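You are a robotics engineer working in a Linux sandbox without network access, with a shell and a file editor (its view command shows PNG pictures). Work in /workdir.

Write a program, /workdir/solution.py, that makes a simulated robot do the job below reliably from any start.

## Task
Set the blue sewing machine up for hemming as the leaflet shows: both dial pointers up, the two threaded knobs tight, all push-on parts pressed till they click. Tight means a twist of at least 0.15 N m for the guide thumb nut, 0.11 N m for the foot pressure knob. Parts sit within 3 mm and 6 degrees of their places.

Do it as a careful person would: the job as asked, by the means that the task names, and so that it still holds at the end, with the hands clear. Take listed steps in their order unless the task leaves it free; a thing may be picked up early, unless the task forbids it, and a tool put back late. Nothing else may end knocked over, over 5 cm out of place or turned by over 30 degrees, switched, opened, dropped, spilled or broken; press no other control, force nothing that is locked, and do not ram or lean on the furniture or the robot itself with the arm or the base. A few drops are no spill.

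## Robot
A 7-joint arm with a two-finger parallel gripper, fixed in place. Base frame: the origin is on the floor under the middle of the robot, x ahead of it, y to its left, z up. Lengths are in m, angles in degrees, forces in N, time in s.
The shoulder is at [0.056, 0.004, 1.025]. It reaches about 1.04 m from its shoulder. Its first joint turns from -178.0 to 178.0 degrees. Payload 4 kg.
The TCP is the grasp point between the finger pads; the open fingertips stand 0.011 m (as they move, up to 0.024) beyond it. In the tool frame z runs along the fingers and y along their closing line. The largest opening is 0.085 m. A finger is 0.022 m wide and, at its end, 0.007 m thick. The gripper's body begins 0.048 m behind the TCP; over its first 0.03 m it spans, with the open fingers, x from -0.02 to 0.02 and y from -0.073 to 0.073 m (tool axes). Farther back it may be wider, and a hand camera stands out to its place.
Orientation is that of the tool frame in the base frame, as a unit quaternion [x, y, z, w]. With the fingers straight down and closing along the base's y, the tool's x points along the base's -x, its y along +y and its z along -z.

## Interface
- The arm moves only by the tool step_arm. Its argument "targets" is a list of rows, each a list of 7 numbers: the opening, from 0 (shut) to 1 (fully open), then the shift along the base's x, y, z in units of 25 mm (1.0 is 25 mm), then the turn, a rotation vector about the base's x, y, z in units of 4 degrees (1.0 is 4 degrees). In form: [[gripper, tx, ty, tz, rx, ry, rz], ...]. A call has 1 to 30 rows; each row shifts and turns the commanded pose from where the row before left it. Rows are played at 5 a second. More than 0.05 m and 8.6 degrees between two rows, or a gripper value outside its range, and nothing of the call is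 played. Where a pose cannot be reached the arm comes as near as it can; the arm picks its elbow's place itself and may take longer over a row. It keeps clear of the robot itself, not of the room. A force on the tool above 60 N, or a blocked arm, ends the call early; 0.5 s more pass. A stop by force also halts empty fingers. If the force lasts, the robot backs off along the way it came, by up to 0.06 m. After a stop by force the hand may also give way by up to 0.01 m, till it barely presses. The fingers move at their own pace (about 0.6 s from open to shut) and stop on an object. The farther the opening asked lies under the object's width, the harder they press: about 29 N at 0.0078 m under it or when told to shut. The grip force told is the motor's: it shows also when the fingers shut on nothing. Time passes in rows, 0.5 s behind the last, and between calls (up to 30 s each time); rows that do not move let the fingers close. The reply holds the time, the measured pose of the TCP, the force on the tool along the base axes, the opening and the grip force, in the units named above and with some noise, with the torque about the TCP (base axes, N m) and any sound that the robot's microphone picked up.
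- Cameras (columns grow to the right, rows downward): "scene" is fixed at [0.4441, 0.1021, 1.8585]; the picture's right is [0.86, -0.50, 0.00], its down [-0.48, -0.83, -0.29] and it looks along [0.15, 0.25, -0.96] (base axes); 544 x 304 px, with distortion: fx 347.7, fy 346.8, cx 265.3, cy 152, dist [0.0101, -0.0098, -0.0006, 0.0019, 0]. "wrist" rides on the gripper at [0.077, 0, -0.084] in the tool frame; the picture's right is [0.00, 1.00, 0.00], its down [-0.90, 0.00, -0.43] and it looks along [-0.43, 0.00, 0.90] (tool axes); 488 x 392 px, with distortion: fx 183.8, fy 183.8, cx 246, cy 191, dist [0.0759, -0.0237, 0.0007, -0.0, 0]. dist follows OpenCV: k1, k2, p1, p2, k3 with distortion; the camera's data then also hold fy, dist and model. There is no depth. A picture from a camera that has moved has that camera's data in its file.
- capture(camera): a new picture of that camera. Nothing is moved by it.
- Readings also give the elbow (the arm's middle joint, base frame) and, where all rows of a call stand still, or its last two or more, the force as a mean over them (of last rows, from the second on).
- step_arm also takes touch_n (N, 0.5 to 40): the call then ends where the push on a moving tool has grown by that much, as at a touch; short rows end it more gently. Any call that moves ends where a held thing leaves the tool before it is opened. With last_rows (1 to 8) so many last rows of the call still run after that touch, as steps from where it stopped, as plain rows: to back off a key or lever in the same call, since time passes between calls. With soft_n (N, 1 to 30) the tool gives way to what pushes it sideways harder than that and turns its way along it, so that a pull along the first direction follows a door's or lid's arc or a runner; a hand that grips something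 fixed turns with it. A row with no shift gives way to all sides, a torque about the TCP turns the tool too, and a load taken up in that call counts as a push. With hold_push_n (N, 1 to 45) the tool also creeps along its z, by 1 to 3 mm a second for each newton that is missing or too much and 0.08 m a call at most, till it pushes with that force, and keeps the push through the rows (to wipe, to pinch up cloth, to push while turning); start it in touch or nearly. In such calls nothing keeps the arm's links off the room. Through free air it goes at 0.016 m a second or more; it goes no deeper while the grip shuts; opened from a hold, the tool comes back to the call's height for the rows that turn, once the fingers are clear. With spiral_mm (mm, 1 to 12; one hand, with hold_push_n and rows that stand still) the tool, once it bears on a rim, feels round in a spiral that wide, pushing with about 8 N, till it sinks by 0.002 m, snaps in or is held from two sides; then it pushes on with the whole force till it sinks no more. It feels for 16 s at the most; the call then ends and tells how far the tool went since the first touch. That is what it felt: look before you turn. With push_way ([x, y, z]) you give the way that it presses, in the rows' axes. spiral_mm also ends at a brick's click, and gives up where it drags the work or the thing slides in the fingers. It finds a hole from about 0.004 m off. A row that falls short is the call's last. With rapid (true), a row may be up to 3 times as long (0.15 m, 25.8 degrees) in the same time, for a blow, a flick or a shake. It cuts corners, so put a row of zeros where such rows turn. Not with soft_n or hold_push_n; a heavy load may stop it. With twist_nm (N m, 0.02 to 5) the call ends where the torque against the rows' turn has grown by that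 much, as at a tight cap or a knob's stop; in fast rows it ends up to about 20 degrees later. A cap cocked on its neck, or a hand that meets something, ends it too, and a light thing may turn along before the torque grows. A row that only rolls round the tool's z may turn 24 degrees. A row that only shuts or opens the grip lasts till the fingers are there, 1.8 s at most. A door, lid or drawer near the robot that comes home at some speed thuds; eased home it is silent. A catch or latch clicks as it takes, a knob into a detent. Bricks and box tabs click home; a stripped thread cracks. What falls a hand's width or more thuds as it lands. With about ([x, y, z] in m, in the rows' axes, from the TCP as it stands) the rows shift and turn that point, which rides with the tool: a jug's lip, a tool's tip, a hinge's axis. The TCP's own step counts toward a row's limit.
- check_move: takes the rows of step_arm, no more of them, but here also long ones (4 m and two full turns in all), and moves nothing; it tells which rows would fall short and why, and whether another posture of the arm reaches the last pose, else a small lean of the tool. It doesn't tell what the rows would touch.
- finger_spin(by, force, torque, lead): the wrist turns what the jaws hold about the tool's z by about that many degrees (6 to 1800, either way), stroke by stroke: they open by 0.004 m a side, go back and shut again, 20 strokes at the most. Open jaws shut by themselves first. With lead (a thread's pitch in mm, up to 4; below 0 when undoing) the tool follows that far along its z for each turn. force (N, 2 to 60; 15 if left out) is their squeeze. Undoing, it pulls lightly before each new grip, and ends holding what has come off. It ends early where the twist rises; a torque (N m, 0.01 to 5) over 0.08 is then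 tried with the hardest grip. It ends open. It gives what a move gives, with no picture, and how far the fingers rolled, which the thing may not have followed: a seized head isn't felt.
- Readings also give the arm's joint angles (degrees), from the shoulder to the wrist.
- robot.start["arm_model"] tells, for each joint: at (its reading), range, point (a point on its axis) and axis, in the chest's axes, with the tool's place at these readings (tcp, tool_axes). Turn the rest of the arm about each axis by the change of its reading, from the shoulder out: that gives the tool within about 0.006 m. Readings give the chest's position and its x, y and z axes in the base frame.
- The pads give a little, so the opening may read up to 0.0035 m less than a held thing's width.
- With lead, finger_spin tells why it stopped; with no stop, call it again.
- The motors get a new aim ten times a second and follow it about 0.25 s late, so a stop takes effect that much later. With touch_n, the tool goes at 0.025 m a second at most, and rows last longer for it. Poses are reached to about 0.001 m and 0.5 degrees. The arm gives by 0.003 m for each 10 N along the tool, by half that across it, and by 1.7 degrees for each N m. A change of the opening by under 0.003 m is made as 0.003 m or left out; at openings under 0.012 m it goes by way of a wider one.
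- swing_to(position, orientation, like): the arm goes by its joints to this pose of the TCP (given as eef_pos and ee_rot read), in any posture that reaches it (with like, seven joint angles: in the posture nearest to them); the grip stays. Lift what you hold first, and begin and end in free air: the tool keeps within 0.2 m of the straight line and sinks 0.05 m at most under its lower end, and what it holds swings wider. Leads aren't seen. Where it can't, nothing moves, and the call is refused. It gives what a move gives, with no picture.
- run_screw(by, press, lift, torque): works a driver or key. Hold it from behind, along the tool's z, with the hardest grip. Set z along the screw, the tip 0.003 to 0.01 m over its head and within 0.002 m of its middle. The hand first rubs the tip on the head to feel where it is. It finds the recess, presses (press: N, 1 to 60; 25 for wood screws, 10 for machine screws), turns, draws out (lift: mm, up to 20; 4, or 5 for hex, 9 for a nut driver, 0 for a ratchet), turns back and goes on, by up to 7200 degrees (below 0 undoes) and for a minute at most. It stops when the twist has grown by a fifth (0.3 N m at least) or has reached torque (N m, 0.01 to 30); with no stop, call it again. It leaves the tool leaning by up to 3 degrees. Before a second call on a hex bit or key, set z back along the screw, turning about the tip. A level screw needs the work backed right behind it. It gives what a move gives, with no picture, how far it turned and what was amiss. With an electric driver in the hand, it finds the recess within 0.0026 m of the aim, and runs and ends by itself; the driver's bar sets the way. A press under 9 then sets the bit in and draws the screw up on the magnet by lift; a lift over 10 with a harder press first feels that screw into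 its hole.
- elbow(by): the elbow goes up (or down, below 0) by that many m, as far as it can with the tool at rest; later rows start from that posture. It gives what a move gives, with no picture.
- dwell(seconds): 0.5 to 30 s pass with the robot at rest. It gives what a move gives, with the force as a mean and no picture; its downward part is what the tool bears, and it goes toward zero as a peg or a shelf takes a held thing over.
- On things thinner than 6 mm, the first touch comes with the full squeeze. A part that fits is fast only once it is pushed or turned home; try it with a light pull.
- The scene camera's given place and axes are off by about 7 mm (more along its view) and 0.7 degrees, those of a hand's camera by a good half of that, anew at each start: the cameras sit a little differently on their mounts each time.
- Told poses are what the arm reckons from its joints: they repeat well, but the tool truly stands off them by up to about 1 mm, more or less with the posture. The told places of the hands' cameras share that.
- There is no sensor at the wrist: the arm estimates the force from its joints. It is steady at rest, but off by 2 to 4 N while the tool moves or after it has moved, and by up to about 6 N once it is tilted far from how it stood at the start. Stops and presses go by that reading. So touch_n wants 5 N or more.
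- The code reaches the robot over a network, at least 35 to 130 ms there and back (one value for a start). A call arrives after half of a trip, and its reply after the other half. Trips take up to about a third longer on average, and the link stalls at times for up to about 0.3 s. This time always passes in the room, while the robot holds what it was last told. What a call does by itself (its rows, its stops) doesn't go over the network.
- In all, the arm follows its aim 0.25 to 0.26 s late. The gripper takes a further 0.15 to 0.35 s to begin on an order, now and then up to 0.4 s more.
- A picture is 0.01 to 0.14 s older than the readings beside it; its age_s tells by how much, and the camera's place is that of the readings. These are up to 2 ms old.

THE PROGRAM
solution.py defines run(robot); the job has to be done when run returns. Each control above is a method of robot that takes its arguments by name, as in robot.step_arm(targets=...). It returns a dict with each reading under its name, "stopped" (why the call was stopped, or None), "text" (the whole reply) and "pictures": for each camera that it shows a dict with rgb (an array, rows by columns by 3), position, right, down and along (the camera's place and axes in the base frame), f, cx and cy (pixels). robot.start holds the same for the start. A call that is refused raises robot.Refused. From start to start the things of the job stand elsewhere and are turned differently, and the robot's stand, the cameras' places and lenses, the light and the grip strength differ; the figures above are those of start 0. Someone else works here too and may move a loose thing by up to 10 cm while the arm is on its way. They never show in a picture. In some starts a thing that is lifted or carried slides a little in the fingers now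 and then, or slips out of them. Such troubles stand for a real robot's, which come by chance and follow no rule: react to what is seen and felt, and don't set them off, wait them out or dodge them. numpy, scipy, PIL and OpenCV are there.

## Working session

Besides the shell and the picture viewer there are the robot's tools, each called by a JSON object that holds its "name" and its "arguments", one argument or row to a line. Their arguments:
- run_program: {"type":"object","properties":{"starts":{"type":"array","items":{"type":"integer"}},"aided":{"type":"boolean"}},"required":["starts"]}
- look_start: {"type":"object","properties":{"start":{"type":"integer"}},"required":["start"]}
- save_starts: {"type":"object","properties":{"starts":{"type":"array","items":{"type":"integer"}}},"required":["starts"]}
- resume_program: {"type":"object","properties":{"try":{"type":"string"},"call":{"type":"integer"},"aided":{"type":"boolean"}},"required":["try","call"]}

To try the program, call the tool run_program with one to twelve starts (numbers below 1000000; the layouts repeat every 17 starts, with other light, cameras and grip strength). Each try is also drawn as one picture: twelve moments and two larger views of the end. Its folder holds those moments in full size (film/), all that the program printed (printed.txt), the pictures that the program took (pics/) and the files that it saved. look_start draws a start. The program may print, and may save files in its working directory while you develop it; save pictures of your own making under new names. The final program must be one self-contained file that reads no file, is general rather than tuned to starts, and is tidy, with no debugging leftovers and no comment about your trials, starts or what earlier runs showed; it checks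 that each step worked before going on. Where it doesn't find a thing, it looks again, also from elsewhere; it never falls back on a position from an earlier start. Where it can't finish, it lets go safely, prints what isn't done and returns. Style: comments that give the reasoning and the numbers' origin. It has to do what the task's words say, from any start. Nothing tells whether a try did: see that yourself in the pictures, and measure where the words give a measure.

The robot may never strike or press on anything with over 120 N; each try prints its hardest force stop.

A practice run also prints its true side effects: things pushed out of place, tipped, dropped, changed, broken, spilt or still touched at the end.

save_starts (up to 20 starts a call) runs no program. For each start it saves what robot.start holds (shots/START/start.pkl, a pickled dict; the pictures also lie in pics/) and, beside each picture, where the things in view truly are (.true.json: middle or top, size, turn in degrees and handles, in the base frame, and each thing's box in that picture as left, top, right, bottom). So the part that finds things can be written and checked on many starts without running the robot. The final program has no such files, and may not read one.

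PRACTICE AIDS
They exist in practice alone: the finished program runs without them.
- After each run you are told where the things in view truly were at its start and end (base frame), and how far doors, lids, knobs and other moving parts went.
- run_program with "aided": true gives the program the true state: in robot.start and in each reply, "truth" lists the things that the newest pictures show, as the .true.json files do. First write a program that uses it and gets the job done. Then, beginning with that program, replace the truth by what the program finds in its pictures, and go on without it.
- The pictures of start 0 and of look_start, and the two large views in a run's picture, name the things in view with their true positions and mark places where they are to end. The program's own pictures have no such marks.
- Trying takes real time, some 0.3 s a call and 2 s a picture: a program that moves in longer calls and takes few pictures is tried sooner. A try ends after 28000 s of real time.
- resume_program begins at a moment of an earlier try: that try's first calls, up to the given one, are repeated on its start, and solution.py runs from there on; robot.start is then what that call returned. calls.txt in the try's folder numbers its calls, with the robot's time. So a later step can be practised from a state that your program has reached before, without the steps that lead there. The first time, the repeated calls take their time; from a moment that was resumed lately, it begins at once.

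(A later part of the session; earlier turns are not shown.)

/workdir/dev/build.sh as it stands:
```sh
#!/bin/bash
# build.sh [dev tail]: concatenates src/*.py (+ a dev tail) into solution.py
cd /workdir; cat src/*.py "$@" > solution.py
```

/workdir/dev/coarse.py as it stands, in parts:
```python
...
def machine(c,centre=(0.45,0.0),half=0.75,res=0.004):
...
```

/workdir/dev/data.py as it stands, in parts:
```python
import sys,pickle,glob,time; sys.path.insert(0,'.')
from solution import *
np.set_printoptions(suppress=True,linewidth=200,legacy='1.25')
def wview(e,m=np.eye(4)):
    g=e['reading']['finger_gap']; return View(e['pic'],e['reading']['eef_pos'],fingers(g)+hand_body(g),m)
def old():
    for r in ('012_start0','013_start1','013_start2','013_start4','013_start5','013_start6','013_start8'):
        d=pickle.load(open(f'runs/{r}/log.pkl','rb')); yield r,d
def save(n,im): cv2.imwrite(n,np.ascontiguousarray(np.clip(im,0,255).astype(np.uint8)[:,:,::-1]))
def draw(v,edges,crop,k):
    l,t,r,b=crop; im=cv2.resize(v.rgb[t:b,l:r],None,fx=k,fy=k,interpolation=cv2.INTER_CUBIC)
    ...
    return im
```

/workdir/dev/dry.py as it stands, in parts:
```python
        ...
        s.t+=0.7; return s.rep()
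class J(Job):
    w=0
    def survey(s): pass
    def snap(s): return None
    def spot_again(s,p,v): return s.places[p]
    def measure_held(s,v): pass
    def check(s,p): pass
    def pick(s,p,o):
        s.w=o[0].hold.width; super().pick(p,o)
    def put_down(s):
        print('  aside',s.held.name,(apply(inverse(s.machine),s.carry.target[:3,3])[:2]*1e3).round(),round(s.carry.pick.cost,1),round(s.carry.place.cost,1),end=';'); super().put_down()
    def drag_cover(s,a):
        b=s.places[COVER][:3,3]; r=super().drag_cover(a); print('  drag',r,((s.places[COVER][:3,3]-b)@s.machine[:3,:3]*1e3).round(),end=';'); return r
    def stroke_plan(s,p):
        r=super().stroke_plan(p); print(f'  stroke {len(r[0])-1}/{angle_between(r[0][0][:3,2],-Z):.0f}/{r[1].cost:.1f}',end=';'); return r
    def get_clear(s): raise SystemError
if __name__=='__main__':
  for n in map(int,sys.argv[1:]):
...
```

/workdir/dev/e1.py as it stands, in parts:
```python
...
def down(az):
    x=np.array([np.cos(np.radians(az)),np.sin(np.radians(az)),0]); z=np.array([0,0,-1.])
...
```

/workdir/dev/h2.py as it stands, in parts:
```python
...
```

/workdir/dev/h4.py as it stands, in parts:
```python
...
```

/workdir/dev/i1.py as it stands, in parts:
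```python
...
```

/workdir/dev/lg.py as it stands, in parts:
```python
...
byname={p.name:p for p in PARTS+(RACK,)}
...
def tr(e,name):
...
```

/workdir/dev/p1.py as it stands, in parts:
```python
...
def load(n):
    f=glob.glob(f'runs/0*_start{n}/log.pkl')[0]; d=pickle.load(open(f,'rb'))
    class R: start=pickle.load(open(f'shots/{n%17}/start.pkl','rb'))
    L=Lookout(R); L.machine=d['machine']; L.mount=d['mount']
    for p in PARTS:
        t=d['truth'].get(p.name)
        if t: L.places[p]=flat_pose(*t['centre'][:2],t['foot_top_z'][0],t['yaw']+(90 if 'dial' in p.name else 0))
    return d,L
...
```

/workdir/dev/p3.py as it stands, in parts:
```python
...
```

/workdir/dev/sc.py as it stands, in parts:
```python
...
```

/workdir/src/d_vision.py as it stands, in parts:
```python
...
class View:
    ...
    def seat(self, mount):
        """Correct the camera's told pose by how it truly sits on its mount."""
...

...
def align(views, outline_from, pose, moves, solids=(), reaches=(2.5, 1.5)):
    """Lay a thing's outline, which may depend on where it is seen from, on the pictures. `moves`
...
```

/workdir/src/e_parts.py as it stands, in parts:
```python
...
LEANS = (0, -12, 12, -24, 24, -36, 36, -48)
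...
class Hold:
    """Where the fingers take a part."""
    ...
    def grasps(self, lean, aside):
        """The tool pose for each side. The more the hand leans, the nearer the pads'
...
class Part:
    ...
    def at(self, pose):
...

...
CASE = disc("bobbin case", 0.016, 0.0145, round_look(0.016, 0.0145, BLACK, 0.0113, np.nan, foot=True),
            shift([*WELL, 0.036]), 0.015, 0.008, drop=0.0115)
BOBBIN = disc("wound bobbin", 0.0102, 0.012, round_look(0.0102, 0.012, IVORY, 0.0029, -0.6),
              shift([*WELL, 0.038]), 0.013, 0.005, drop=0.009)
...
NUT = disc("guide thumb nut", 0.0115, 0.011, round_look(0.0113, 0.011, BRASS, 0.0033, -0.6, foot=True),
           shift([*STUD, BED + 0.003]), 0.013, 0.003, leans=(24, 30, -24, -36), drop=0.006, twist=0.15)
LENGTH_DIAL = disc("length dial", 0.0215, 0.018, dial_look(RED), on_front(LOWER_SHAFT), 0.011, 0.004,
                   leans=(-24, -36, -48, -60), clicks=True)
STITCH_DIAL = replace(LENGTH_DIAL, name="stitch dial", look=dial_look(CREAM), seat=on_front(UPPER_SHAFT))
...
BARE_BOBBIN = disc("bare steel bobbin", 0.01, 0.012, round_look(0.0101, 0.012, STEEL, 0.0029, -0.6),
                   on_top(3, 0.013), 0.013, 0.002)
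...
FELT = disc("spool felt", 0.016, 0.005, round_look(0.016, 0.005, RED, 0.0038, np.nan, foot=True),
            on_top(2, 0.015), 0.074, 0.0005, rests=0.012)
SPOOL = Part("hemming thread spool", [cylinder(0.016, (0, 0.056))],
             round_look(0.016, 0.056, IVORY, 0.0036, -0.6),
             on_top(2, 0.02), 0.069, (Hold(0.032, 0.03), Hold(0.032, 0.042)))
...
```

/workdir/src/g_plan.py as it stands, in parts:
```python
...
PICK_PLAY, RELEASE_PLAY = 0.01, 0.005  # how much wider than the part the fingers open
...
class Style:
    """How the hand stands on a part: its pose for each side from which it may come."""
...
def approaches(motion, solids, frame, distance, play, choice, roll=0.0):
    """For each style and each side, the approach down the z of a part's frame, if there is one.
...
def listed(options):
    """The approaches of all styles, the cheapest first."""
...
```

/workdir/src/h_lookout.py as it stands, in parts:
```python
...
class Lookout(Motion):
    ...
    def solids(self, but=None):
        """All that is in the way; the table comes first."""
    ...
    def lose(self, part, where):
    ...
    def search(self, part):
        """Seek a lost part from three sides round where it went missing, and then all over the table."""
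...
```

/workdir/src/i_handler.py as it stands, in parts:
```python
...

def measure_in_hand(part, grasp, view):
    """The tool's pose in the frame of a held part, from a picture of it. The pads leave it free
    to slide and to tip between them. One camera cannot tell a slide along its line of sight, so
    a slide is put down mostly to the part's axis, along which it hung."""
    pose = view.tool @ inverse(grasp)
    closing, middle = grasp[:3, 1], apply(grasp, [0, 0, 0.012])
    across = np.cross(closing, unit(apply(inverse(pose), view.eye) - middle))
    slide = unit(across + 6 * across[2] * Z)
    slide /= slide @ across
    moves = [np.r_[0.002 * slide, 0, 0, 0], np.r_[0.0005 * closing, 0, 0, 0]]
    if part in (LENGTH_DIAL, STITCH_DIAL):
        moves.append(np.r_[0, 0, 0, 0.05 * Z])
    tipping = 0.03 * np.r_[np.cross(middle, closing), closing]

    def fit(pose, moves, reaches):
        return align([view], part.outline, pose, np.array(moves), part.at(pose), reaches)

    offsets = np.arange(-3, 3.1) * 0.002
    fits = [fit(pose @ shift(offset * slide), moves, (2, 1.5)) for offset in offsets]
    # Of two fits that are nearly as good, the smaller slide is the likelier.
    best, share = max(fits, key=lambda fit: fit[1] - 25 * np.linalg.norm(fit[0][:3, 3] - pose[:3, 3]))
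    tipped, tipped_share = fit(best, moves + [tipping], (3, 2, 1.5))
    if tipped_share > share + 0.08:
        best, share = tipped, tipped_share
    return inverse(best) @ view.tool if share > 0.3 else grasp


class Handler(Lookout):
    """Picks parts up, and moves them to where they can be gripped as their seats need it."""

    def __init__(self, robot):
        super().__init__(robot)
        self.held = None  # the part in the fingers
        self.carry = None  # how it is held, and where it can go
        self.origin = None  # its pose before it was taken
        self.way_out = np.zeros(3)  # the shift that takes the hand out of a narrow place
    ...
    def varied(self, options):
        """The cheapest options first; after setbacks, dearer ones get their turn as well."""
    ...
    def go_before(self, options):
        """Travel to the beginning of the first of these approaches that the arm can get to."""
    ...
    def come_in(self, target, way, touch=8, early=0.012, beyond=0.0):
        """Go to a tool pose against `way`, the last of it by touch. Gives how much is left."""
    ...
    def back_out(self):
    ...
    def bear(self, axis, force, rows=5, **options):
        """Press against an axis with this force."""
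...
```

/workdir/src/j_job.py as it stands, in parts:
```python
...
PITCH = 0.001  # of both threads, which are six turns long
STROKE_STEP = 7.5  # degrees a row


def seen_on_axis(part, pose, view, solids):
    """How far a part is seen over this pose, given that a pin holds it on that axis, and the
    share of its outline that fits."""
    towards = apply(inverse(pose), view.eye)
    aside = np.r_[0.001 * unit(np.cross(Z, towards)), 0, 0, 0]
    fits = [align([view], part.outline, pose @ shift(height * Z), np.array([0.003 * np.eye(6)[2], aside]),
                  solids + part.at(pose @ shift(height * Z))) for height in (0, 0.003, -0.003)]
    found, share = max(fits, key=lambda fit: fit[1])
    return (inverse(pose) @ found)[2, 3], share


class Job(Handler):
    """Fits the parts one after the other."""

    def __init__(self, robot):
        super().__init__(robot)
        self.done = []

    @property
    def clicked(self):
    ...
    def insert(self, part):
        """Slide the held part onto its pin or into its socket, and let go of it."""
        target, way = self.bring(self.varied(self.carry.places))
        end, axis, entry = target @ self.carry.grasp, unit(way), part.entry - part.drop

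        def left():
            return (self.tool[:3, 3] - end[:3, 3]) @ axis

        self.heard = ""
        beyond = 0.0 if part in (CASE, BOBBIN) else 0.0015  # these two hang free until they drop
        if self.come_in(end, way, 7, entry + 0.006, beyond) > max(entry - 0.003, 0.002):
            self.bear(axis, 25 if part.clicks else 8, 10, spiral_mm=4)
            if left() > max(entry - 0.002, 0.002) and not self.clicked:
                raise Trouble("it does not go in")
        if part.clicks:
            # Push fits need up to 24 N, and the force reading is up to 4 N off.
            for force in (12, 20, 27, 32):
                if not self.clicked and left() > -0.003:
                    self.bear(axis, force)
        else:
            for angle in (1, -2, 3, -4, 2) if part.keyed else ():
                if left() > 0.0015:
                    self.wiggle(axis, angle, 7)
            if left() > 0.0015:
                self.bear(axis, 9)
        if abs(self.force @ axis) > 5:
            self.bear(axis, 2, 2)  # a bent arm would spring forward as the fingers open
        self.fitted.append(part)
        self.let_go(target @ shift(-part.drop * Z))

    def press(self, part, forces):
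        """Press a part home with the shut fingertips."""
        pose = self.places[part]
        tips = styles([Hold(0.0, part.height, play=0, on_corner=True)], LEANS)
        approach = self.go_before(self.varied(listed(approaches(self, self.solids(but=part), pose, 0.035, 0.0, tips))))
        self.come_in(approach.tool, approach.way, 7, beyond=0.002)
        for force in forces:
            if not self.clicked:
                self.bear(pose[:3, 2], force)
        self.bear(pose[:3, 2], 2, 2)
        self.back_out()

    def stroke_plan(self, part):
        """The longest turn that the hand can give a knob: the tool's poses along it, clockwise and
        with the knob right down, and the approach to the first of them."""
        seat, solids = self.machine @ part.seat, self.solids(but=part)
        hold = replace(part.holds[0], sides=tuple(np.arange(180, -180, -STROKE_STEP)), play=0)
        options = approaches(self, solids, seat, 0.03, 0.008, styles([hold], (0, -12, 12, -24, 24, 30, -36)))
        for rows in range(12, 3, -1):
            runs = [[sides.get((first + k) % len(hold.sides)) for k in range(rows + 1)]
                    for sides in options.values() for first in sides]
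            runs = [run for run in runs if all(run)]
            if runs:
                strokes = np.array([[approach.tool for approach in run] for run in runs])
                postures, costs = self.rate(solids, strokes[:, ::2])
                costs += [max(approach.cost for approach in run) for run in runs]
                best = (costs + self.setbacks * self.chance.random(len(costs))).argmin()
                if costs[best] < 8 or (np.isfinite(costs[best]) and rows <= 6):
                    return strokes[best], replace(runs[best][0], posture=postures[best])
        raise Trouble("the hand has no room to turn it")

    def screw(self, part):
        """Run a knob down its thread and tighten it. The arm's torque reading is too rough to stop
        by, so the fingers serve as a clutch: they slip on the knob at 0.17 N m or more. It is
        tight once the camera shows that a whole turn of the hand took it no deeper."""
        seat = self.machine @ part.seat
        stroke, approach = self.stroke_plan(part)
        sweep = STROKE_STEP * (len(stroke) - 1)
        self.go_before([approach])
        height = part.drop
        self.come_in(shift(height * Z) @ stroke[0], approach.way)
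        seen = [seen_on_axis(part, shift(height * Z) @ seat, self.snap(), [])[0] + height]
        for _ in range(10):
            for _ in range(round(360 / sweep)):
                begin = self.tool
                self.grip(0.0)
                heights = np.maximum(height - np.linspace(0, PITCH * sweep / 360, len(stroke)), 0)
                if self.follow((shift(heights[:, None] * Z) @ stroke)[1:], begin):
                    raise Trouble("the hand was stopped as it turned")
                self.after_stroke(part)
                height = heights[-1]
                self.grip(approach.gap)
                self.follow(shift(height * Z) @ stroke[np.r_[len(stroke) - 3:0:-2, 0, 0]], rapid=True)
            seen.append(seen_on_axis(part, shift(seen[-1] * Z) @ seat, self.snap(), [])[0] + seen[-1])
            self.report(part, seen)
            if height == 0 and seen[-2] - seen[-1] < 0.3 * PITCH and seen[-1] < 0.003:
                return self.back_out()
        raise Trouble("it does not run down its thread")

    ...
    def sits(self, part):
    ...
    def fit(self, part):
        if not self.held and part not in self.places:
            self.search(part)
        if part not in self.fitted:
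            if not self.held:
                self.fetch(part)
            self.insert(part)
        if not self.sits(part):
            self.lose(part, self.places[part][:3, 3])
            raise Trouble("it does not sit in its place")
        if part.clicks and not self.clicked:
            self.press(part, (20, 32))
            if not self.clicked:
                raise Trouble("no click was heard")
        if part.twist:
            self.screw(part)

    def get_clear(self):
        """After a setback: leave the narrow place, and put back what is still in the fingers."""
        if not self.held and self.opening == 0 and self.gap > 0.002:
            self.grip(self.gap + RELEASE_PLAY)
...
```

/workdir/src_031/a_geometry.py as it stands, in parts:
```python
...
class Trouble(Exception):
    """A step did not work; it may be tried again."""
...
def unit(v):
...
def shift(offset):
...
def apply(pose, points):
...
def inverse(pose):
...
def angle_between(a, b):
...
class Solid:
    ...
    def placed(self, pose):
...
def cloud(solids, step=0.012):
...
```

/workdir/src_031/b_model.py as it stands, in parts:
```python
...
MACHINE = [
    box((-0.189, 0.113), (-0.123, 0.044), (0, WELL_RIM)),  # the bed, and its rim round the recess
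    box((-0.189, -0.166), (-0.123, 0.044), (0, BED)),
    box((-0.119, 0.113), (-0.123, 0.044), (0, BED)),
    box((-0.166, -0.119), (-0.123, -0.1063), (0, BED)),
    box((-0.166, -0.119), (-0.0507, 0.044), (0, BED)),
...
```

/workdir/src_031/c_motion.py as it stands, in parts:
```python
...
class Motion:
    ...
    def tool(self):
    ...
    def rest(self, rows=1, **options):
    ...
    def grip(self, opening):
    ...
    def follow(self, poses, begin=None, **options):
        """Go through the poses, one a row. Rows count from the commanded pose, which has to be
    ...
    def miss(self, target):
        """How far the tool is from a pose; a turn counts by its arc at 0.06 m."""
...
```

```bash
cd /workdir && python3 - <<'E'
s=open('src/i_handler.py').read()
a=s.index('def measure_in_hand'); b=s.index('class Handler')
s=s[:a]+'''def measure_in_hand(part, grasp, view):
    """The tool's pose in the frame of a held part, from a picture of it. The pads leave it free
    to slide down, to sit off their middle and to tip; a knurled dial also turns as they close."""
    pose = view.tool @ inverse(grasp)
    closing, middle = grasp[:3, 1], apply(grasp, [0, 0, 0.012])
    sideways = unit(np.cross(closing, Z))
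    moves = [np.r_[0.002 * sideways, 0, 0, 0], np.r_[0.0005 * closing, 0, 0, 0]]
    moves += [np.r_[0, 0, 0, 0.06 * Z]] * (part in (LENGTH_DIAL, STITCH_DIAL))
    tipping = 0.04 * np.r_[np.cross(middle, closing), closing]

    def fit(guess, moves, reaches):
        return align([view], part.outline, guess, np.array(moves), part.at(guess), reaches)

    def worth(fit):
        # One camera hardly tells a slide from a seat off the middle; the smaller is the likelier.
        offset = 1000 * (inverse(pose) @ fit[0])[:3, 3]
        off, slide = abs(offset @ sideways), abs(offset[2])
        return fit[1] - 0.03 * off * min(off, 2) - 0.01 * slide - 0.04 * (slide > 0.5)

    offsets = [*np.outer((0, -1.5, -3, -4.5, -6, -8), Z), *np.outer((-5, -2.5, 2.5, 5), sideways)]
    best, share = max((fit(pose @ shift(offset / 1000), moves, (2.5, 1.5, 1.5)) for offset in offsets), key=worth)
    tipped, tipped_share = fit(best, moves + [tipping], (3, 2, 1.5))
    if tipped_share > share + 0.1:
        best, share = tipped, tipped_share
    return inverse(best) @ view.tool if share > 0.3 else grasp


'''+s[b:]
open('src/i_handler.py','w').write(s)
E
dev/build.sh; export OMP_NUM_THREADS=1 OPENBLAS_NUM_THREADS=1; python3 dev/h4.py 031
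cat > dev/c1.py <<'E'
# c1.py run : seat check on the 'check' pictures
from lg import *
for f in sorted(glob.glob(f'runs/{sys.argv[1]}_start*/log.pkl')):
    d=pickle.load(open(f,'rb')); n=f.split('start')[1][:-8]; out=[]; seen=set()
    for i,e in enumerate(d['log']):
        if not re.search('(check|sits)$',e['tag']) or e['part'] in seen: continue
        seen.add(e['part']); p=byname[e['part']]; v=wview(e,d['mount']); T=tr(e,p.name); seat=d['machine']@p.seat
        so=[s.placed(d['machine']) for s in MACHINE]+[s for k in e['fitted'] if k not in (p.name,) and not(k=='bobbin case' and p is BOBBIN) for s in byname[k].at(e['places'][k])]
        h,sh=seen_on_axis(p,seat,v,so); cl=cloud(p.shape); mid=(cl.max(0)+cl.min(0))/2
        h2,sh2=seen_on_axis(p,seat@shift([0.006,0.006,0]),v,so)
        out.append(f"{p.name.split()[-1][:5]}({(apply(inverse(seat),T['centre'])-mid)[2]*1e3 if T else 99:+.1f}>{h*1e3:+.1f} {sh:.2f}/{sh2:.2f} a{angle_between(v.eye-seat[:3,3],seat[:3,2]):.0f})")
    print(n,' '.join(out))
E
python3 dev/c1.py 031
```

```text
17  0
22 case(+0.8,+0.5,-0>+0.1,+0.5,-0) bobbi(-0.5,+0.0,1>-1.7,+0.0,1) cover(-1.6,+0.3,-0>-3.8,+0.3,-0) guide(-2.1,-0.3,-0>-3.0,-0.3,-0) nut(-0.9,+0.2,-0>-3.2,+0.2,-0) dial(+0.9,+0.9,-0>+0.5,+3.9,-0 y5) dial(-0.8,+1.0,-0>+0.4,+1.0,-0 y-2) handw(-0.8,-0.0,0>-0.1,-0.0,0) cover(+0.0,-0.8,1>-0.7,-0.8,1) knob(-0.5,-0.1,-0>-2.2,+2.9,-0) post(-0.6,+0.1,-0>-0.4,+0.1,-0) wheel(+1.4,+0.0,-0>+0.7,+0.0,-0) bobbi(-0.8,-1.0,1>-0.5,-1.0,1) 1
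26 case(+0.4,-0.2,-0>+0.9,-0.2,-0) bobbi(-0.3,-0.7,1>-0.1,-0.7,1) cover(+0.0,+0.9,1>-2.2,+0.9,1) guide(-0.4,-0.7,-0>-0.5,-0.7,-0) nut(-1.0,+0.3,1>-1.8,+0.2,-3) dial(+2.0,+0.8,-0>+1.2,+8.8,-0 y-4) dial(-0.1,+1.2,0>-0.3,+4.2,0) handw(+0.0,-0.5,-0>-0.1,+7.5,-0) cover(+0.0,-0.2,-0>-0.1,-0.2,-0) knob(+0.4,-0.2,-0>+1.6,-0.2,-0) post(-0.2,-0.5,-0>-0.1,-0.5,-0) wheel(+0.4,+0.5,1>+1.2,+0.5,1) bobbi(+0.2,-0.6,-0>-0.5,-0.6,-0) 1
27 case(-1.3,+0.5,-0>-0.7,+0.5,-0) bobbi(-0.7,+0.6,-0>-0.0,+0.5,-2) cover(+0.9,-1.6,2>+1.0,-1.6,2) guide(+0.6,-1.4,-0>-0.6,+0.1,-0) guide(+1.3,-1.4,5>+2.6,-1.4,5) nut(+0.6,+0.2,-0>-0.7,+0.2,-0) dial(+0.7,-0.2,-0>+0.3,+2.8,-0 y1) dial(-0.9,+1.5,-1>-1.1,+1.5,-1) handw(+0.2,+0.7,0>+0.5,+0.7,0) cover(-0.3,+0.1,1>-0.8,+0.1,1) knob(+0.4,-0.4,1>-0.8,+2.6,-2) post(-1.1,+0.2,-0>-0.5,+0.2,-0) wheel(-2.5,-0.2,-0>-2.3,+4.3,-0) bobbi(+0.8,+0.3,2>+0.9,+0.3,2) 1
30 case(+1.0,-0.8,1>+1.4,-0.8,1) bobbi(-0.8,-0.9,1>+0.2,-0.9,1) cover(+0.1,-2.1,3>+0.5,-2.1,3) guide(+0.7,-5.5,2>+0.7,-0.9,-3) nut(-0.1,-1.1,4>-0.5,-1.1,4) dial(+0.3,+1.1,0>+0.1,+4.1,0 y-3) dial(-1.0,-0.1,-0>-0.0,-0.1,-0 y-1) handw(-1.3,+0.7,0>-0.5,+2.2,0) cover(+0.3,-0.7,1>-0.1,-0.7,1) knob(+0.0,+0.3,-0>-1.4,+0.3,-3) post(-0.4,-0.5,-0>-0.1,-0.5,-0) wheel(+1.2,+0.3,-0>+1.0,+0.3,-0) bobbi(+0.4,-0.2,-0>+0.2,-0.2,-0) 1
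17 
22 case(-0.2>+7.1 0.91/0.17 a1) bobbi(+0.0>-0.1 0.99/0.26 a43) cover(+0.0>+0.6 0.80/0.37 a45) guide(+0.0>+2.0 0.46/0.47 a45) nut(-0.5>-0.2 0.62/0.23 a45) dial(+0.8>-3.2 0.61/0.19 a17) dial(+0.8>-1.4 0.72/0.18 a2) handw(+1.0>+1.9 0.52/0.18 a2) cover(+0.0>+0.8 0.91/0.17 a33) knob(+0.0>-1.6 0.81/0.29 a28) post(+0.5>+0.5 0.60/0.10 a25) wheel(+0.0>-0.9 0.67/0.23 a28) bobbi(+0.0>+0.5 0.84/0.19 a35)
26 case(-0.2>+6.6 0.83/0.16 a2) bobbi(+0.0>+0.4 0.99/0.31 a44) cover(+0.0>+0.2 0.72/0.27 a46) guide(+0.0>-0.2 0.57/0.59 a45) nut(+5.5>-2.0 0.66/0.23 a1) dial(-0.5>-7.8 0.52/0.15 a7) dial(-0.5>+6.5 0.52/0.17 a2) handw(-0.4>-2.9 0.66/0.19 a2) cover(-0.0>+0.1 0.90/0.20 a17) knob(+3.0>-1.0 0.73/0.30 a28) post(+0.5>-3.7 0.59/0.21 a17) wheel(-0.0>+0.3 0.58/0.23 a28) bobbi(-0.0>-0.7 0.78/0.28 a27)
27 case(-0.2>+1.9 0.62/0.21 a2) bobbi(+0.0>+1.5 0.97/0.30 a2) cover(+0.0>+0.1 0.77/0.29 a46) guide(+0.0>+1.6 0.44/0.43 a45) nut(-0.5>-8.7 0.55/0.35 a2) dial(-0.1>-3.8 0.62/0.19 a3) dial(-0.1>-1.1 0.65/0.09 a3) handw(+0.9>-3.1 0.68/0.21 a3) cover(+0.0>-0.5 0.90/0.13 a34) knob(+2.0>-0.9 0.88/0.20 a19) post(+0.5>-0.6 0.53/0.28 a17) wheel(+0.0>-2.9 0.73/0.21 a20) bobbi(+0.0>-0.9 0.60/0.17 a44)
30 case(-0.2>+0.3 0.74/0.28 a49) bobbi(+0.0>+0.1 0.99/0.32 a42) cover(+0.0>-0.1 0.71/0.28 a46) guide(+0.0>+0.0 0.58/0.48 a42) nut(-0.5>-1.1 0.67/0.17 a49) dial(-0.1>-3.7 0.46/0.06 a10) dial(-0.1>-3.8 0.71/0.09 a10) handw(-0.2>-3.4 0.51/0.10 a6) cover(+0.0>-0.7 0.83/0.15 a33) knob(+5.0>+3.6 0.63/0.27 a26) post(+0.5>-2.1 0.50/0.17 a24) wheel(+0.0>-2.9 0.67/0.26 a27) bobbi(+0.0>-0.7 0.74/0.27 a27)
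```

```bash
cd /workdir && export OMP_NUM_THREADS=1 OPENBLAS_NUM_THREADS=1; for n in 22 26 27 30; do python3 dev/lg.py 031 $n "top cover" 'press$' | tail -5 | head -4 | cut -c1-110; done
```

```text
885 press st4 touch=7 [ -1.4  -0.  241.9] F [-1 -1  8] Tz0.03 g0.0 
886 press st5 hold_=20 [ -1.3  -0.1 241.8] F [-1 -4 20] Tz0.02 g0.0 
888 press st5 hold_=33 [ -1.4  -0.1 241.8] F [ 0 -8 33] Tz0.01 g0.0 
889 press st2 hold_=2 [ -1.4  -0.  241.9] F [-1 -1  7] Tz0.04 g0.0 
750 press st4 touch=7 [ -0.8  -1.  240.7] F [-1  1  4] Tz-0.24 g0.0 
752 press st5 hold_=20 [ -0.7  -1.1 240.7] F [ 1 -2 20] Tz-0.24 g0.0 
753 press st5 hold_=33 [ -0.7  -1.1 240.6] F [ 2 -5 34] Tz-0.26 g0.0 
754 press st2 hold_=2 [ -0.8  -1.  240.7] F [0 0 9] Tz-0.24 g0.0 
885 press st4 touch=7 [ -0.7   5.3 242. ] F [0 1 2] Tz0.27 g0.0 
886 press st5 hold_=20 [ -0.7   5.1 242. ] F [ 1 -5 20] Tz0.28 g0.0 
888 press st5 hold_=33 [ -0.7   5.  241.9] F [ 2 -8 33] Tz0.30 g0.0 
889 press st2 hold_=2 [ -0.7   5.2 242. ] F [ 1 -2 12] Tz0.28 g0.0 
987 press st3 touch=7 [ -0.5   0.1 240.5] F [-2  0  3] Tz0.14 g0.0 
989 press st5 hold_=20 [ -0.6   0.  240.4] F [-4 -4 21] Tz0.14 g0.0 
990 press st5 hold_=33 [ -0.7  -0.  240.3] F [-5 -7 33] Tz0.15 g0.0 
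991 press st2 hold_=2 [ -0.5   0.1 240.4] F [-3 -2 10] Tz0.15 g0.0 
```

```bash
cd /workdir && python3 - <<'E'
s=open('src/i_handler.py').read()
a=s.index('def measure_in_hand'); b=s.index('class Handler')
s=s[:a]+'''def measure_in_hand(part, grasp, view):
    """The tool's pose in the frame of a held part, from a picture of it. The pads leave it free
    to slide and to tip between them, and a knurled dial turns a little as they close."""
    pose = view.tool @ inverse(grasp)
    closing, middle = grasp[:3, 1], apply(grasp, [0, 0, 0.012])
    across = np.cross(closing, unit(apply(inverse(pose), view.eye) - middle))
    across *= -np.sign(across[2])
    turning = [np.r_[0.0005 * closing, 0, 0, 0]] + [np.r_[0, 0, 0, 0.06 * Z]] * (part in (LENGTH_DIAL, STITCH_DIAL))
    tipping = 0.04 * np.r_[np.cross(middle, closing), closing]

    def fit(guess, way, more=()):
        moves = np.array([np.r_[0.002 * way, 0, 0, 0], *turning, *more])
        return align([view], part.outline, guess, moves, part.at(guess), (2.5, 1.5, 1.5))

    def seen_shift(found):
        return (inverse(pose) @ found)[:3, 3] @ across

    # One camera sees only the shift across its line of sight; of two like fits the nearer wins.
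    best, share = max((fit(pose @ shift(offset * across), across) for offset in np.arange(-2, 3.1) * 0.002),
                      key=lambda fit: fit[1] - 25 * abs(seen_shift(fit[0])))
    way = across
    if seen_shift(best) > 0.0013 and across[2] < -0.4:
        # More than the error of the grip: it has slid down, the way that it hung.
        way = Z / across[2]
        best, share = fit(best @ shift((seen_shift(best) - 0.0004) * (way - across)), way)
    tipped, tipped_share = fit(best, way, [tipping])
    if tipped_share > share + 0.12:
        best, share = tipped, tipped_share
    return inverse(best) @ view.tool if share > 0.3 else grasp


'''+s[b:]
open('src/i_handler.py','w').write(s)

s=open('src/j_job.py').read()
a=s.index('def seen_on_axis'); b=s.index('class Job')
s=s[:a]+s[b:]
a=s.index('    def press('); b=s.index('    def stroke_plan')
s=s[:a]+'''    def touches(self, part):
        """The approaches that set the shut fingertips on top of a part that is on the machine."""
        tips = Hold(0.0, part.height, on_corner=True)
        off = {NUT: -0.007, CASE: 0.0135}.get(part, 0.0)  # beside the stud, and on the case's rim
        choice = [Style(0.0, tips.sides, tips.grasps(lean, off * np.sign(lean)), (lean / 40) ** 2)
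                  for lean in LEANS if lean or not off]
        options = listed(approaches(self, self.solids(but=part), self.places[part], 0.03, 0.0, choice))
        return sorted(options, key=lambda approach: approach.cost + self.miss(approach.tool) / 0.02)

    def press(self, options, forces=()):
        """Touch a part by one of these approaches, and press with these forces until it clicks.
        Gives the approach, and how much higher the part stands than it should."""
        approach = self.go_before(options)
        axis = unit(approach.way)
        self.come_in(approach.tool, approach.way, 7, 0.015, 0.003)
        for force in forces:
            if not self.clicked:
                self.bear(axis, force)
        height = (self.tool - approach.tool)[:3, 3] @ axis
        self.back_out()
        return approach, height

'''+s[b:]
a=s.index('    def screw('); b=s.index('    def fit(')
s=s[:a]+'''    def wind(self, stroke, approach, height, turns):
        """Turn a knob that stands `height` over its seat, stroke by stroke, following it down."""
        sweep = STROKE_STEP * (len(stroke) - 1) / 360
        self.go_before([approach])
        self.come_in(shift(height * Z) @ stroke[0], approach.way)
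        for _ in range(int(np.ceil(turns / sweep))):
            begin = self.tool
            self.grip(0.0)
            heights = np.maximum(height - np.linspace(0, PITCH * sweep, len(stroke)), 0)
            if self.follow((shift(heights[:, None] * Z) @ stroke)[1:], begin):
                raise Trouble("the hand was stopped as it turned")
            self.after_stroke()
            height = heights[-1]
            self.grip(approach.gap)
            self.follow(shift(height * Z) @ stroke[np.r_[len(stroke) - 3:0:-2, 0, 0]], rapid=True)
        self.back_out()

    def after_stroke(self):
        pass

    def screw(self, part):
        """Run a knob down its thread and tighten it. The arm's torque reading is too rough to stop
        by, so the pads serve as a clutch: they slip on the knob at 0.17 N m or more. It is tight
        once the fingertips feel that a whole turn of the hand took it less than half a pitch down."""
        stroke, approach = self.stroke_plan(part)
        self.heard = ""
        self.wind(stroke, approach, part.drop, part.drop / PITCH)
        touch, height = self.press(self.touches(part))
        for _ in range(4):
            self.wind(stroke, approach, height, max(height / PITCH, 1))
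            before, height = height, self.press([touch])[1]
            self.report(part, before, height)
            if before - height < PITCH / 2 and height < 0.002:
                return
        raise Trouble("it does not run down its thread")

    def report(self, *values):
        pass

    def seen_on_seat(self, part, view):
        """Whether a view shows a part at its place, and by how much it is seen too high there."""
        pose = self.places[part]
        towards = apply(inverse(pose), view.eye)
        ways = unit(np.cross(Z, towards)), Z if angle_between(towards, Z) > 30 else unit(towards * [1, 1, 0])
        screens = [solid.placed(self.machine) for solid in MACHINE] + part.at(pose)
        moves = np.c_[0.002 * np.array(ways), np.zeros((2, 3))]
        found, share = align([view], part.outline, pose, moves, screens, (4, 2.5, 1.5))
        return share > 0.38, (inverse(pose) @ found)[2, 3]

    def check_seat(self, part):
        """Make sure that a part which does not click is in its place."""
        if part in (CASE, BOBBIN):  # they were let go early, and may have stuck on their way down
            if self.press(self.touches(part))[1] > 0.0025:
                self.lose(part, self.places[part][:3, 3])
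                raise Trouble("it stands too high")
        if not self.seen_on_seat(part, self.snap())[0]:
            self.lose(part, self.places[part][:3, 3])
            raise Trouble("it is not seen in its place")

'''+s[b:]
s=s.replace('''        if not self.sits(part):
            self.lose(part, self.places[part][:3, 3])
            raise Trouble("it does not sit in its place")
        if part.clicks and not self.clicked:
            self.press(part, (20, 32))
            if not self.clicked:
                raise Trouble("no click was heard")
        if part.twist:
            self.screw(part)
''','''        if part.clicks and not self.clicked:
            self.check_seat(part)
            self.press(self.varied(self.touches(part)), (20, 32))
            if not self.clicked:
                raise Trouble("no click was heard")
        if part.twist:
            self.screw(part)
        if not part.clicks:
            self.check_seat(part)
''')
s=s.replace("self.bear(axis, 2, 2)  # a bent","self.bear(axis, 1, 4)  # a bent")
open('src/j_job.py','w').write(s)
E
cat > dev/tail.py <<'E'

import pickle,re,traceback
np.set_printoptions(suppress=True,linewidth=200,legacy="1.25")
PUSH=(BARE_BOBBIN,FELT,SPOOL); TWIST=True; SKIP=True
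class Tap:
    def __init__(s,robot,dev): s.r=robot; s.last=None; s.start=robot.start; s.Refused=robot.Refused; s.dev=dev
    def __getattr__(s,c):
        def f(**a):
            d=s.dev
            try: R=getattr(s.r,c)(**a)
            except s.Refused as e: d.note('REFUSED',c,str(e)[:60]); raise
            if c=='capture': s.last=R; return R
            t=[l for l in R['text'].split('\n') if not re.match(r'(time_s|eef_pos|ee_rot|wrist_force|torque|finger_gap|finger_force|joint angles|elbow|joints allow a turn about the tool.s z of|chest \w+|mean force):',l)]
            T=shift(R['eef_pos']); T[:3,:3]=Rotation.from_quat(R['ee_rot']).as_matrix()
            d.calls.append(dict(c=c,opt={k:v for k,v in a.items() if k not in('targets','like','position','orientation')},rows=a.get('targets'),pos=a.get('position'),n=len(a.get('targets',[])),t=R['time_s'],tool=T,F=R['wrist_force'],T=R['torque'],gap=R['finger_gap'],ff=R['finger_force'],text=' '.join(t),stack='/'.join(d.stack),part=d.part and d.part.name,q=np.array(R['joint angles'])))
            return R
        return f
class Dev(Job):
    def __init__(s,robot):
        super().__init__(Tap(robot,s)); s.log=[]; s.calls=[]; s.stack=['s']; s.part=None; s.lines=[]
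    def note(s,*a): s.lines.append(f"{s.reading['time_s']:.0f} "+' '.join(map(str,a)))
    def snap(s):
        v=super().snap(); r=s.robot.last
        s.log.append(dict(tag='/'.join(s.stack),part=s.part and s.part.name,pic=r['pictures']['wrist'],reading={k:v for k,v in s.reading.items() if k!='pictures'},truth=r.get('truth'),places={p.name:T for p,T in s.places.items()},held=s.held and s.held.name,grasp=s.held and s.carry.grasp,fitted=[p.name for p in s.fitted]))
        return v
    def fit(s,p):
        s.part=p
        try: super().fit(p)
        except Trouble as t:
            s.note('TROUBLE',p.name,t)
            if SKIP and 'not found' in str(t): print('SKIP',p.name); return
            raise
        if p.clicks: s.stack.append('check'); s.snap(); s.stack.pop()
    def see_through(s,p):
        r=super().see_through(p)
        if not r: print('FAILED',p.name); s.get_clear()
        return r or SKIP
    def let_go(s,pose):
        if s.held in PUSH and 'insert' in s.stack:
            s.bear(Z,16); s.bear(Z,26,3); s.bear(Z,1,4)
            if s.clicked: print('CLICK',s.held.name)
        super().let_go(pose)
    def after_stroke(s):
        if TWIST and s.stack.count('wind') and s.winds>1: s.rest(3)
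    def screw(s,p): s.winds=0; super().screw(p)
    def wind(s,*a): s.winds+=1; super().wind(*a)
    def report(s,p,*v): s.note('HEIGHT',p.name,(np.array(v)*1e3).round(1))
def wrap_(name):
    f=getattr(Dev,name)
    def g(s,*a,**k):
        s.stack.append(name)
        try: return f(s,*a,**k)
        finally: s.stack.pop()
    setattr(Dev,name,g)
for n_ in ('pick','bring','insert','press','screw','wind','check_seat','search','put_down','drag_cover','make_way','travel','get_clear'): wrap_(n_)
def run(robot):
    d=Dev(robot)
    try: d.run()
    except Exception as e: print(d.part and d.part.name,traceback.format_exc()[-500:])
    finally: pickle.dump(dict(log=d.log,calls=d.calls,lines=d.lines,machine=d.machine,mount=d.mount,table=d.table,start={k:v for k,v in robot.start.items() if k!='pictures'}),open('log.pkl','wb'))
E
python3 - <<'E'
s=open('/workdir/dev/dry.py').read()
a=s.index('class J(Job)'); b=s.index("if __name__")
s=s[:a]+'''S.measure_in_hand=lambda p,g,v:g
class J(Job):
    w=0
    def survey(s): pass
    def snap(s): return None
    def spot_again(s,p,v): return s.places[p]
    def seen_on_seat(s,p,v): return True,0
    def pick(s,p,o):
        s.w=o[0].width; super().pick(p,o)
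    def confirm(s,p): s.w=s.opening-PICK_PLAY; return np.eye(4)
    def press(s,*a): s.w=0; return super().press(*a)[0],0
    def put_down(s,pl):
        print('  aside',s.held.name,(apply(inverse(s.machine),pl[0].tool[:3,3])[:2]*1e3).round(),round(s.carry.pick.cost,1),round(pl[0].cost,1),end=';'); super().put_down(pl)
    def drag_cover(s,a,w):
        super().drag_cover(a,w); print('  drag',(w@s.machine[:3,:3]*1e3).round(),end=';')
    def stroke_plan(s,p):
        r=super().stroke_plan(p); print(f'  stroke {len(r[0])-1}/{angle_between(r[0][0][:3,2],-Z):.0f}/{r[1].cost:.1f}',end=';'); return r
    def see_through(s,p):
        try: s.fit(p); return True
        except Trouble as t: print(p.name,t); raise SystemError
'''+s[b:]
open('/workdir/dev/dry.py','w').write(s)
E
dev/build.sh; export OMP_NUM_THREADS=1 OPENBLAS_NUM_THREADS=1; python3 dev/h4.py 031 | cut -c1-700; (python3 dev/dry.py 18 19 20 21 22 23 > /tmp/d1 2>&1 & python3 dev/dry.py 25 28 30 31 32 26 > /tmp/d2 2>&1; wait); cat /tmp/d1 /tmp/d2
```

```text
17  0
22 case(+0.8,+0.5,-0>+0.1,+0.5,-0) bobbi(-0.5,+0.0,1>-0.8,-0.5,1) cover(-1.6,+0.3,-0>-2.3,-1.0,-0) guide(-2.1,-0.3,-0>-2.4,-0.8,-0) nut(-0.9,+0.2,-0>-1.1,-1.1,-2) dial(+0.9,+0.9,-0>-0.2,+1.3,-0 y4) dial(-0.8,+1.0,-0>+0.4,+1.0,-0 y-2) handw(-0.8,-0.0,0>-0.1,+0.0,0) cover(+0.0,-0.8,1>-0.5,-1.1,1) knob(-0.5,-0.1,-0>+0.2,+0.4,-0) post(-0.6,+0.1,-0>-0.5,+0.2,-0) wheel(+1.4,+0.0,-0>+1.0,-0.3,-0) bobbi(-0.8,-1.0,1>-0.6,-0.8,1) 0
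26 case(+0.4,-0.2,-0>+0.9,-0.1,-0) bobbi(-0.3,-0.7,1>-0.3,-0.6,1) cover(+0.0,+0.9,1>-0.6,-0.4,1) guide(-0.4,-0.7,-0>-0.4,-0.7,-0) nut(-1.0,+0.3,1>-0.5,-0.4,-3) dial(+2.0,+0.8,-0>-0.7,+1.3,-0 y-4) dial(-0.1,+1.2,0>+0.3,+1.2,0 y1) handw(+0.0,-0.5,-0>-0.5,-0.6,-0) cover(+0.0,-0.2,-0>+0.1,-0.2,-0) knob(+0.4,-0.2,-0>-0.4,-1.2,-0) post(-0.2,-0.5,-0>-0.2,-0.5,-0) wheel(+0.4,+0.5,1>+0.9,+0.9,1) bobbi(+0.2,-0.6,-0>-0.2,-0.9,-0) 0
27 case(-1.3,+0.5,-0>-0.7,+0.5,-0) bobbi(-0.7,+0.6,-0>-0.1,+0.6,-0) cover(+0.9,-1.6,2>+0.9,-1.5,2) guide(+0.6,-1.4,-0>+0.9,-0.8,-0) guide(+1.3,-1.4,5>+1.7,-0.7,5) nut(+0.6,+0.2,-0>+0.6,+0.2,-0) dial(+0.7,-0.2,-0>+1.2,-0.2,-0 y1) dial(-0.9,+1.5,-1>-1.1,+1.5,-1) handw(+0.2,+0.7,0>+0.5,+0.7,0) cover(-0.3,+0.1,1>-0.3,+0.1,1) knob(+0.4,-0.4,1>+1.0,-0.2,1) post(-1.1,+0.2,-0>-0.7,+0.4,-0) wheel(-2.5,-0.2,-0>-2.1,+3.9,-0) bobbi(+0.8,+0.3,2>+0.8,+0.4,2) 1
30 case(+1.0,-0.8,1>+1.0,-0.7,1) bobbi(-0.8,-0.9,1>-0.5,-0.4,1) cover(+0.1,-2.1,3>+0.3,+2.1,3) guide(+0.7,-5.5,2>+2.2,-1.9,-3) nut(-0.1,-1.1,4>-0.0,-1.0,4) dial(+0.3,+1.1,0>+0.4,+1.1,0 y-2) dial(-1.0,-0.1,-0>+0.0,+0.2,-0 y-2) handw(-1.3,+0.7,0>-0.9,+0.6,0) cover(+0.3,-0.7,1>-0.0,-0.9,1) knob(+0.0,+0.3,-0>-0.7,-0.7,-3) post(-0.4,-0.5,-0>+0.0,-0.1,-0) wheel(+1.2,+0.3,-0>+1.1,+0.2,-0) bobbi(+0.4,-0.2,-0>+0.3,-0.3,-0) 1
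18wound bobbin there is no free way for the arm
 => 2 61 37 cpu 10
19wound bobbin there is no free way for the arm
 => 2 64 34 cpu 8
20wound bobbin there is no free way for the arm
 => 2 73 36 cpu 9
21wound bobbin there is no free way for the arm
 => 2 60 34 cpu 7
Traceback (most recent call last):
  File "/workdir/dev/dry.py", line 44, in <module>
    d,L=world(n); f=Fake(n); j=J(f); f.job=j; j.machine=L.machine; j.places=L.places; t=time.time(); print(n,end='')
        ~~~~~^^^
  File "/workdir/dev/p3.py", line 4, in world
    d,L=load(n); L.places={byname[k]:v for k,v in pickle.load(open(f'dev/found{n}.pkl','rb')).items()}; return d,L
        ~~~~^^^
  File "/workdir/dev/p1.py", line 8, in load
    t=d['truth'].get(p.name)
      ~^^^^^^^^^
KeyError: 'truth'
25wound bobbin there is no free way for the arm
 => 2 48 33 cpu 11
28wound bobbin there is no free way for the arm
 => 2 64 39 cpu 9
30wound bobbin there is no free way for the arm
 => 2 49 35 cpu 8
31wound bobbin there is no free way for the arm
 => 2 54 33 cpu 7
32wound bobbin there is no free way for the arm
 => 2 67 35 cpu 8
26wound bobbin there is no free way for the arm
 => 2 58 34 cpu 7
```

```bash
cd /workdir && python3 - <<'E'
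s=open('src/i_handler.py').read()
s=s.replace("if tipped_share > share + 0.12:","if tipped_share > share + 0.12 and angle_between(tipped[:3, 2], best[:3, 2]) > 4:")
open('src/i_handler.py','w').write(s)
s=open('src/j_job.py').read()
s=s.replace('''        beyond = 0.0 if part in (CASE, BOBBIN) else 0.0015  # these two hang free until they drop
        if self.come_in(end, way, 7, entry + 0.006, beyond) >''','''        if self.come_in(end, way, 7, entry + 0.006, 0.004) >''')
s=s.replace("if not self.clicked and left() > -0.003:","if not self.clicked:")
s=s.replace("tips = Hold(0.0, part.height, on_corner=True)","tips = Hold(0.0, part.height + OVER_TOP, on_corner=True)")
s=s.replace("approach.way, 7, 0.015, 0.003)","approach.way, 7, 0.015, OVER_TOP + 0.003)")
s=s.replace("height = (self.tool - approach.tool)[:3, 3] @ axis","height = (self.tool - approach.tool)[:3, 3] @ axis + OVER_TOP")
s=s.replace('''STROKE_STEP = 7.5  # degrees a row
''','''STROKE_STEP = 7.5  # degrees a row
OVER_TOP = 0.002  # touches are planned to end this high, as the well's parts lie under its rim
''')
open('src/j_job.py','w').write(s)
E
sed -n 1,12p dev/p1.py; sed -i "s#runs/\*_start#runs/02[89]_start#; s#runs/0\*_start#runs/02[89]_start#" dev/p1.py
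```

```text
from data import *
import solution as S
def load(n):
    f=glob.glob(f'runs/0*_start{n}/log.pkl')[0]; d=pickle.load(open(f,'rb'))
    class R: start=pickle.load(open(f'shots/{n%17}/start.pkl','rb'))
    L=Lookout(R); L.machine=d['machine']; L.mount=d['mount']
    for p in PARTS:
        t=d['truth'].get(p.name)
        if t: L.places[p]=flat_pose(*t['centre'][:2],t['foot_top_z'][0],t['yaw']+(90 if 'dial' in p.name else 0))
    return d,L
if __name__=='__main__':
  for n,name in ((17,'length dial'),(18,'bobbin case'),(18,'tension wheel'),(20,'wound bobbin'),(23,'hemming thread spool'),(28,'spool pin')):
```

```bash
cd /workdir && dev/build.sh; export OMP_NUM_THREADS=1 OPENBLAS_NUM_THREADS=1; (python3 dev/dry.py 18 19 20 21 22 23 > /tmp/d1 2>&1 & python3 dev/dry.py 25 28 30 31 32 26 > /tmp/d2 2>&1; wait); cat /tmp/d1 /tmp/d2
```

```text
18  stroke 12/36/1.8;  aside small handwheel [-415. -160.] 1.3 0.4;  stroke 12/0/0.5;  aside hemming thread spool [  85. -224.] 1.6 1.1; => 17 989 566 cpu 88
19  stroke 11/30/1.6;  stroke 12/0/0.5; => 17 960 560 cpu 66
20  stroke 12/36/1.8;  stroke 12/0/0.5; => 17 979 541 cpu 65
21  stroke 12/36/1.8;  aside small handwheel [-428.  -33.] 2.8 0.7;  stroke 12/0/0.5; => 17 956 553 cpu 65
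22  stroke 11/24/1.6;  stroke 12/0/0.5; => 17 985 559 cpu 71
23  stroke 12/30/2.3;  stroke 12/0/0.5; => 17 960 544 cpu 79
25  aside hem guide [-308. -210.] 0.0 0.0;  stroke 12/36/1.9;  aside stitch dial [-272. -231.] 1.1 0.2;  stroke 12/0/0.5; => 17 988 571 cpu 99
28  stroke 12/36/1.8;  stroke 12/0/0.5; => 17 945 542 cpu 61
30  stroke 12/30/2.2;  aside small handwheel [-419. -134.] 1.2 0.0;  stroke 12/0/0.5; => 17 983 560 cpu 69
31  stroke 12/30/2.2;  stroke 12/0/0.5; => 17 925 532 cpu 66
32  stroke 11/24/1.8;  aside length dial [-420. -185.] 0.0 0.0;  aside stitch dial [-419. -181.] 1.9 0.2;  stroke 12/0/0.5; => 17 1046 587 cpu 94
26  stroke 12/36/1.9;  drag [ -2. -35.   0.];  stroke 12/0/0.5; => 17 936 542 cpu 75
```

```bash
cd /workdir && dev/build.sh dev/tail.py && python3 -c "import ast;ast.parse(open('solution.py').read())"
```

```text
(no output)
```

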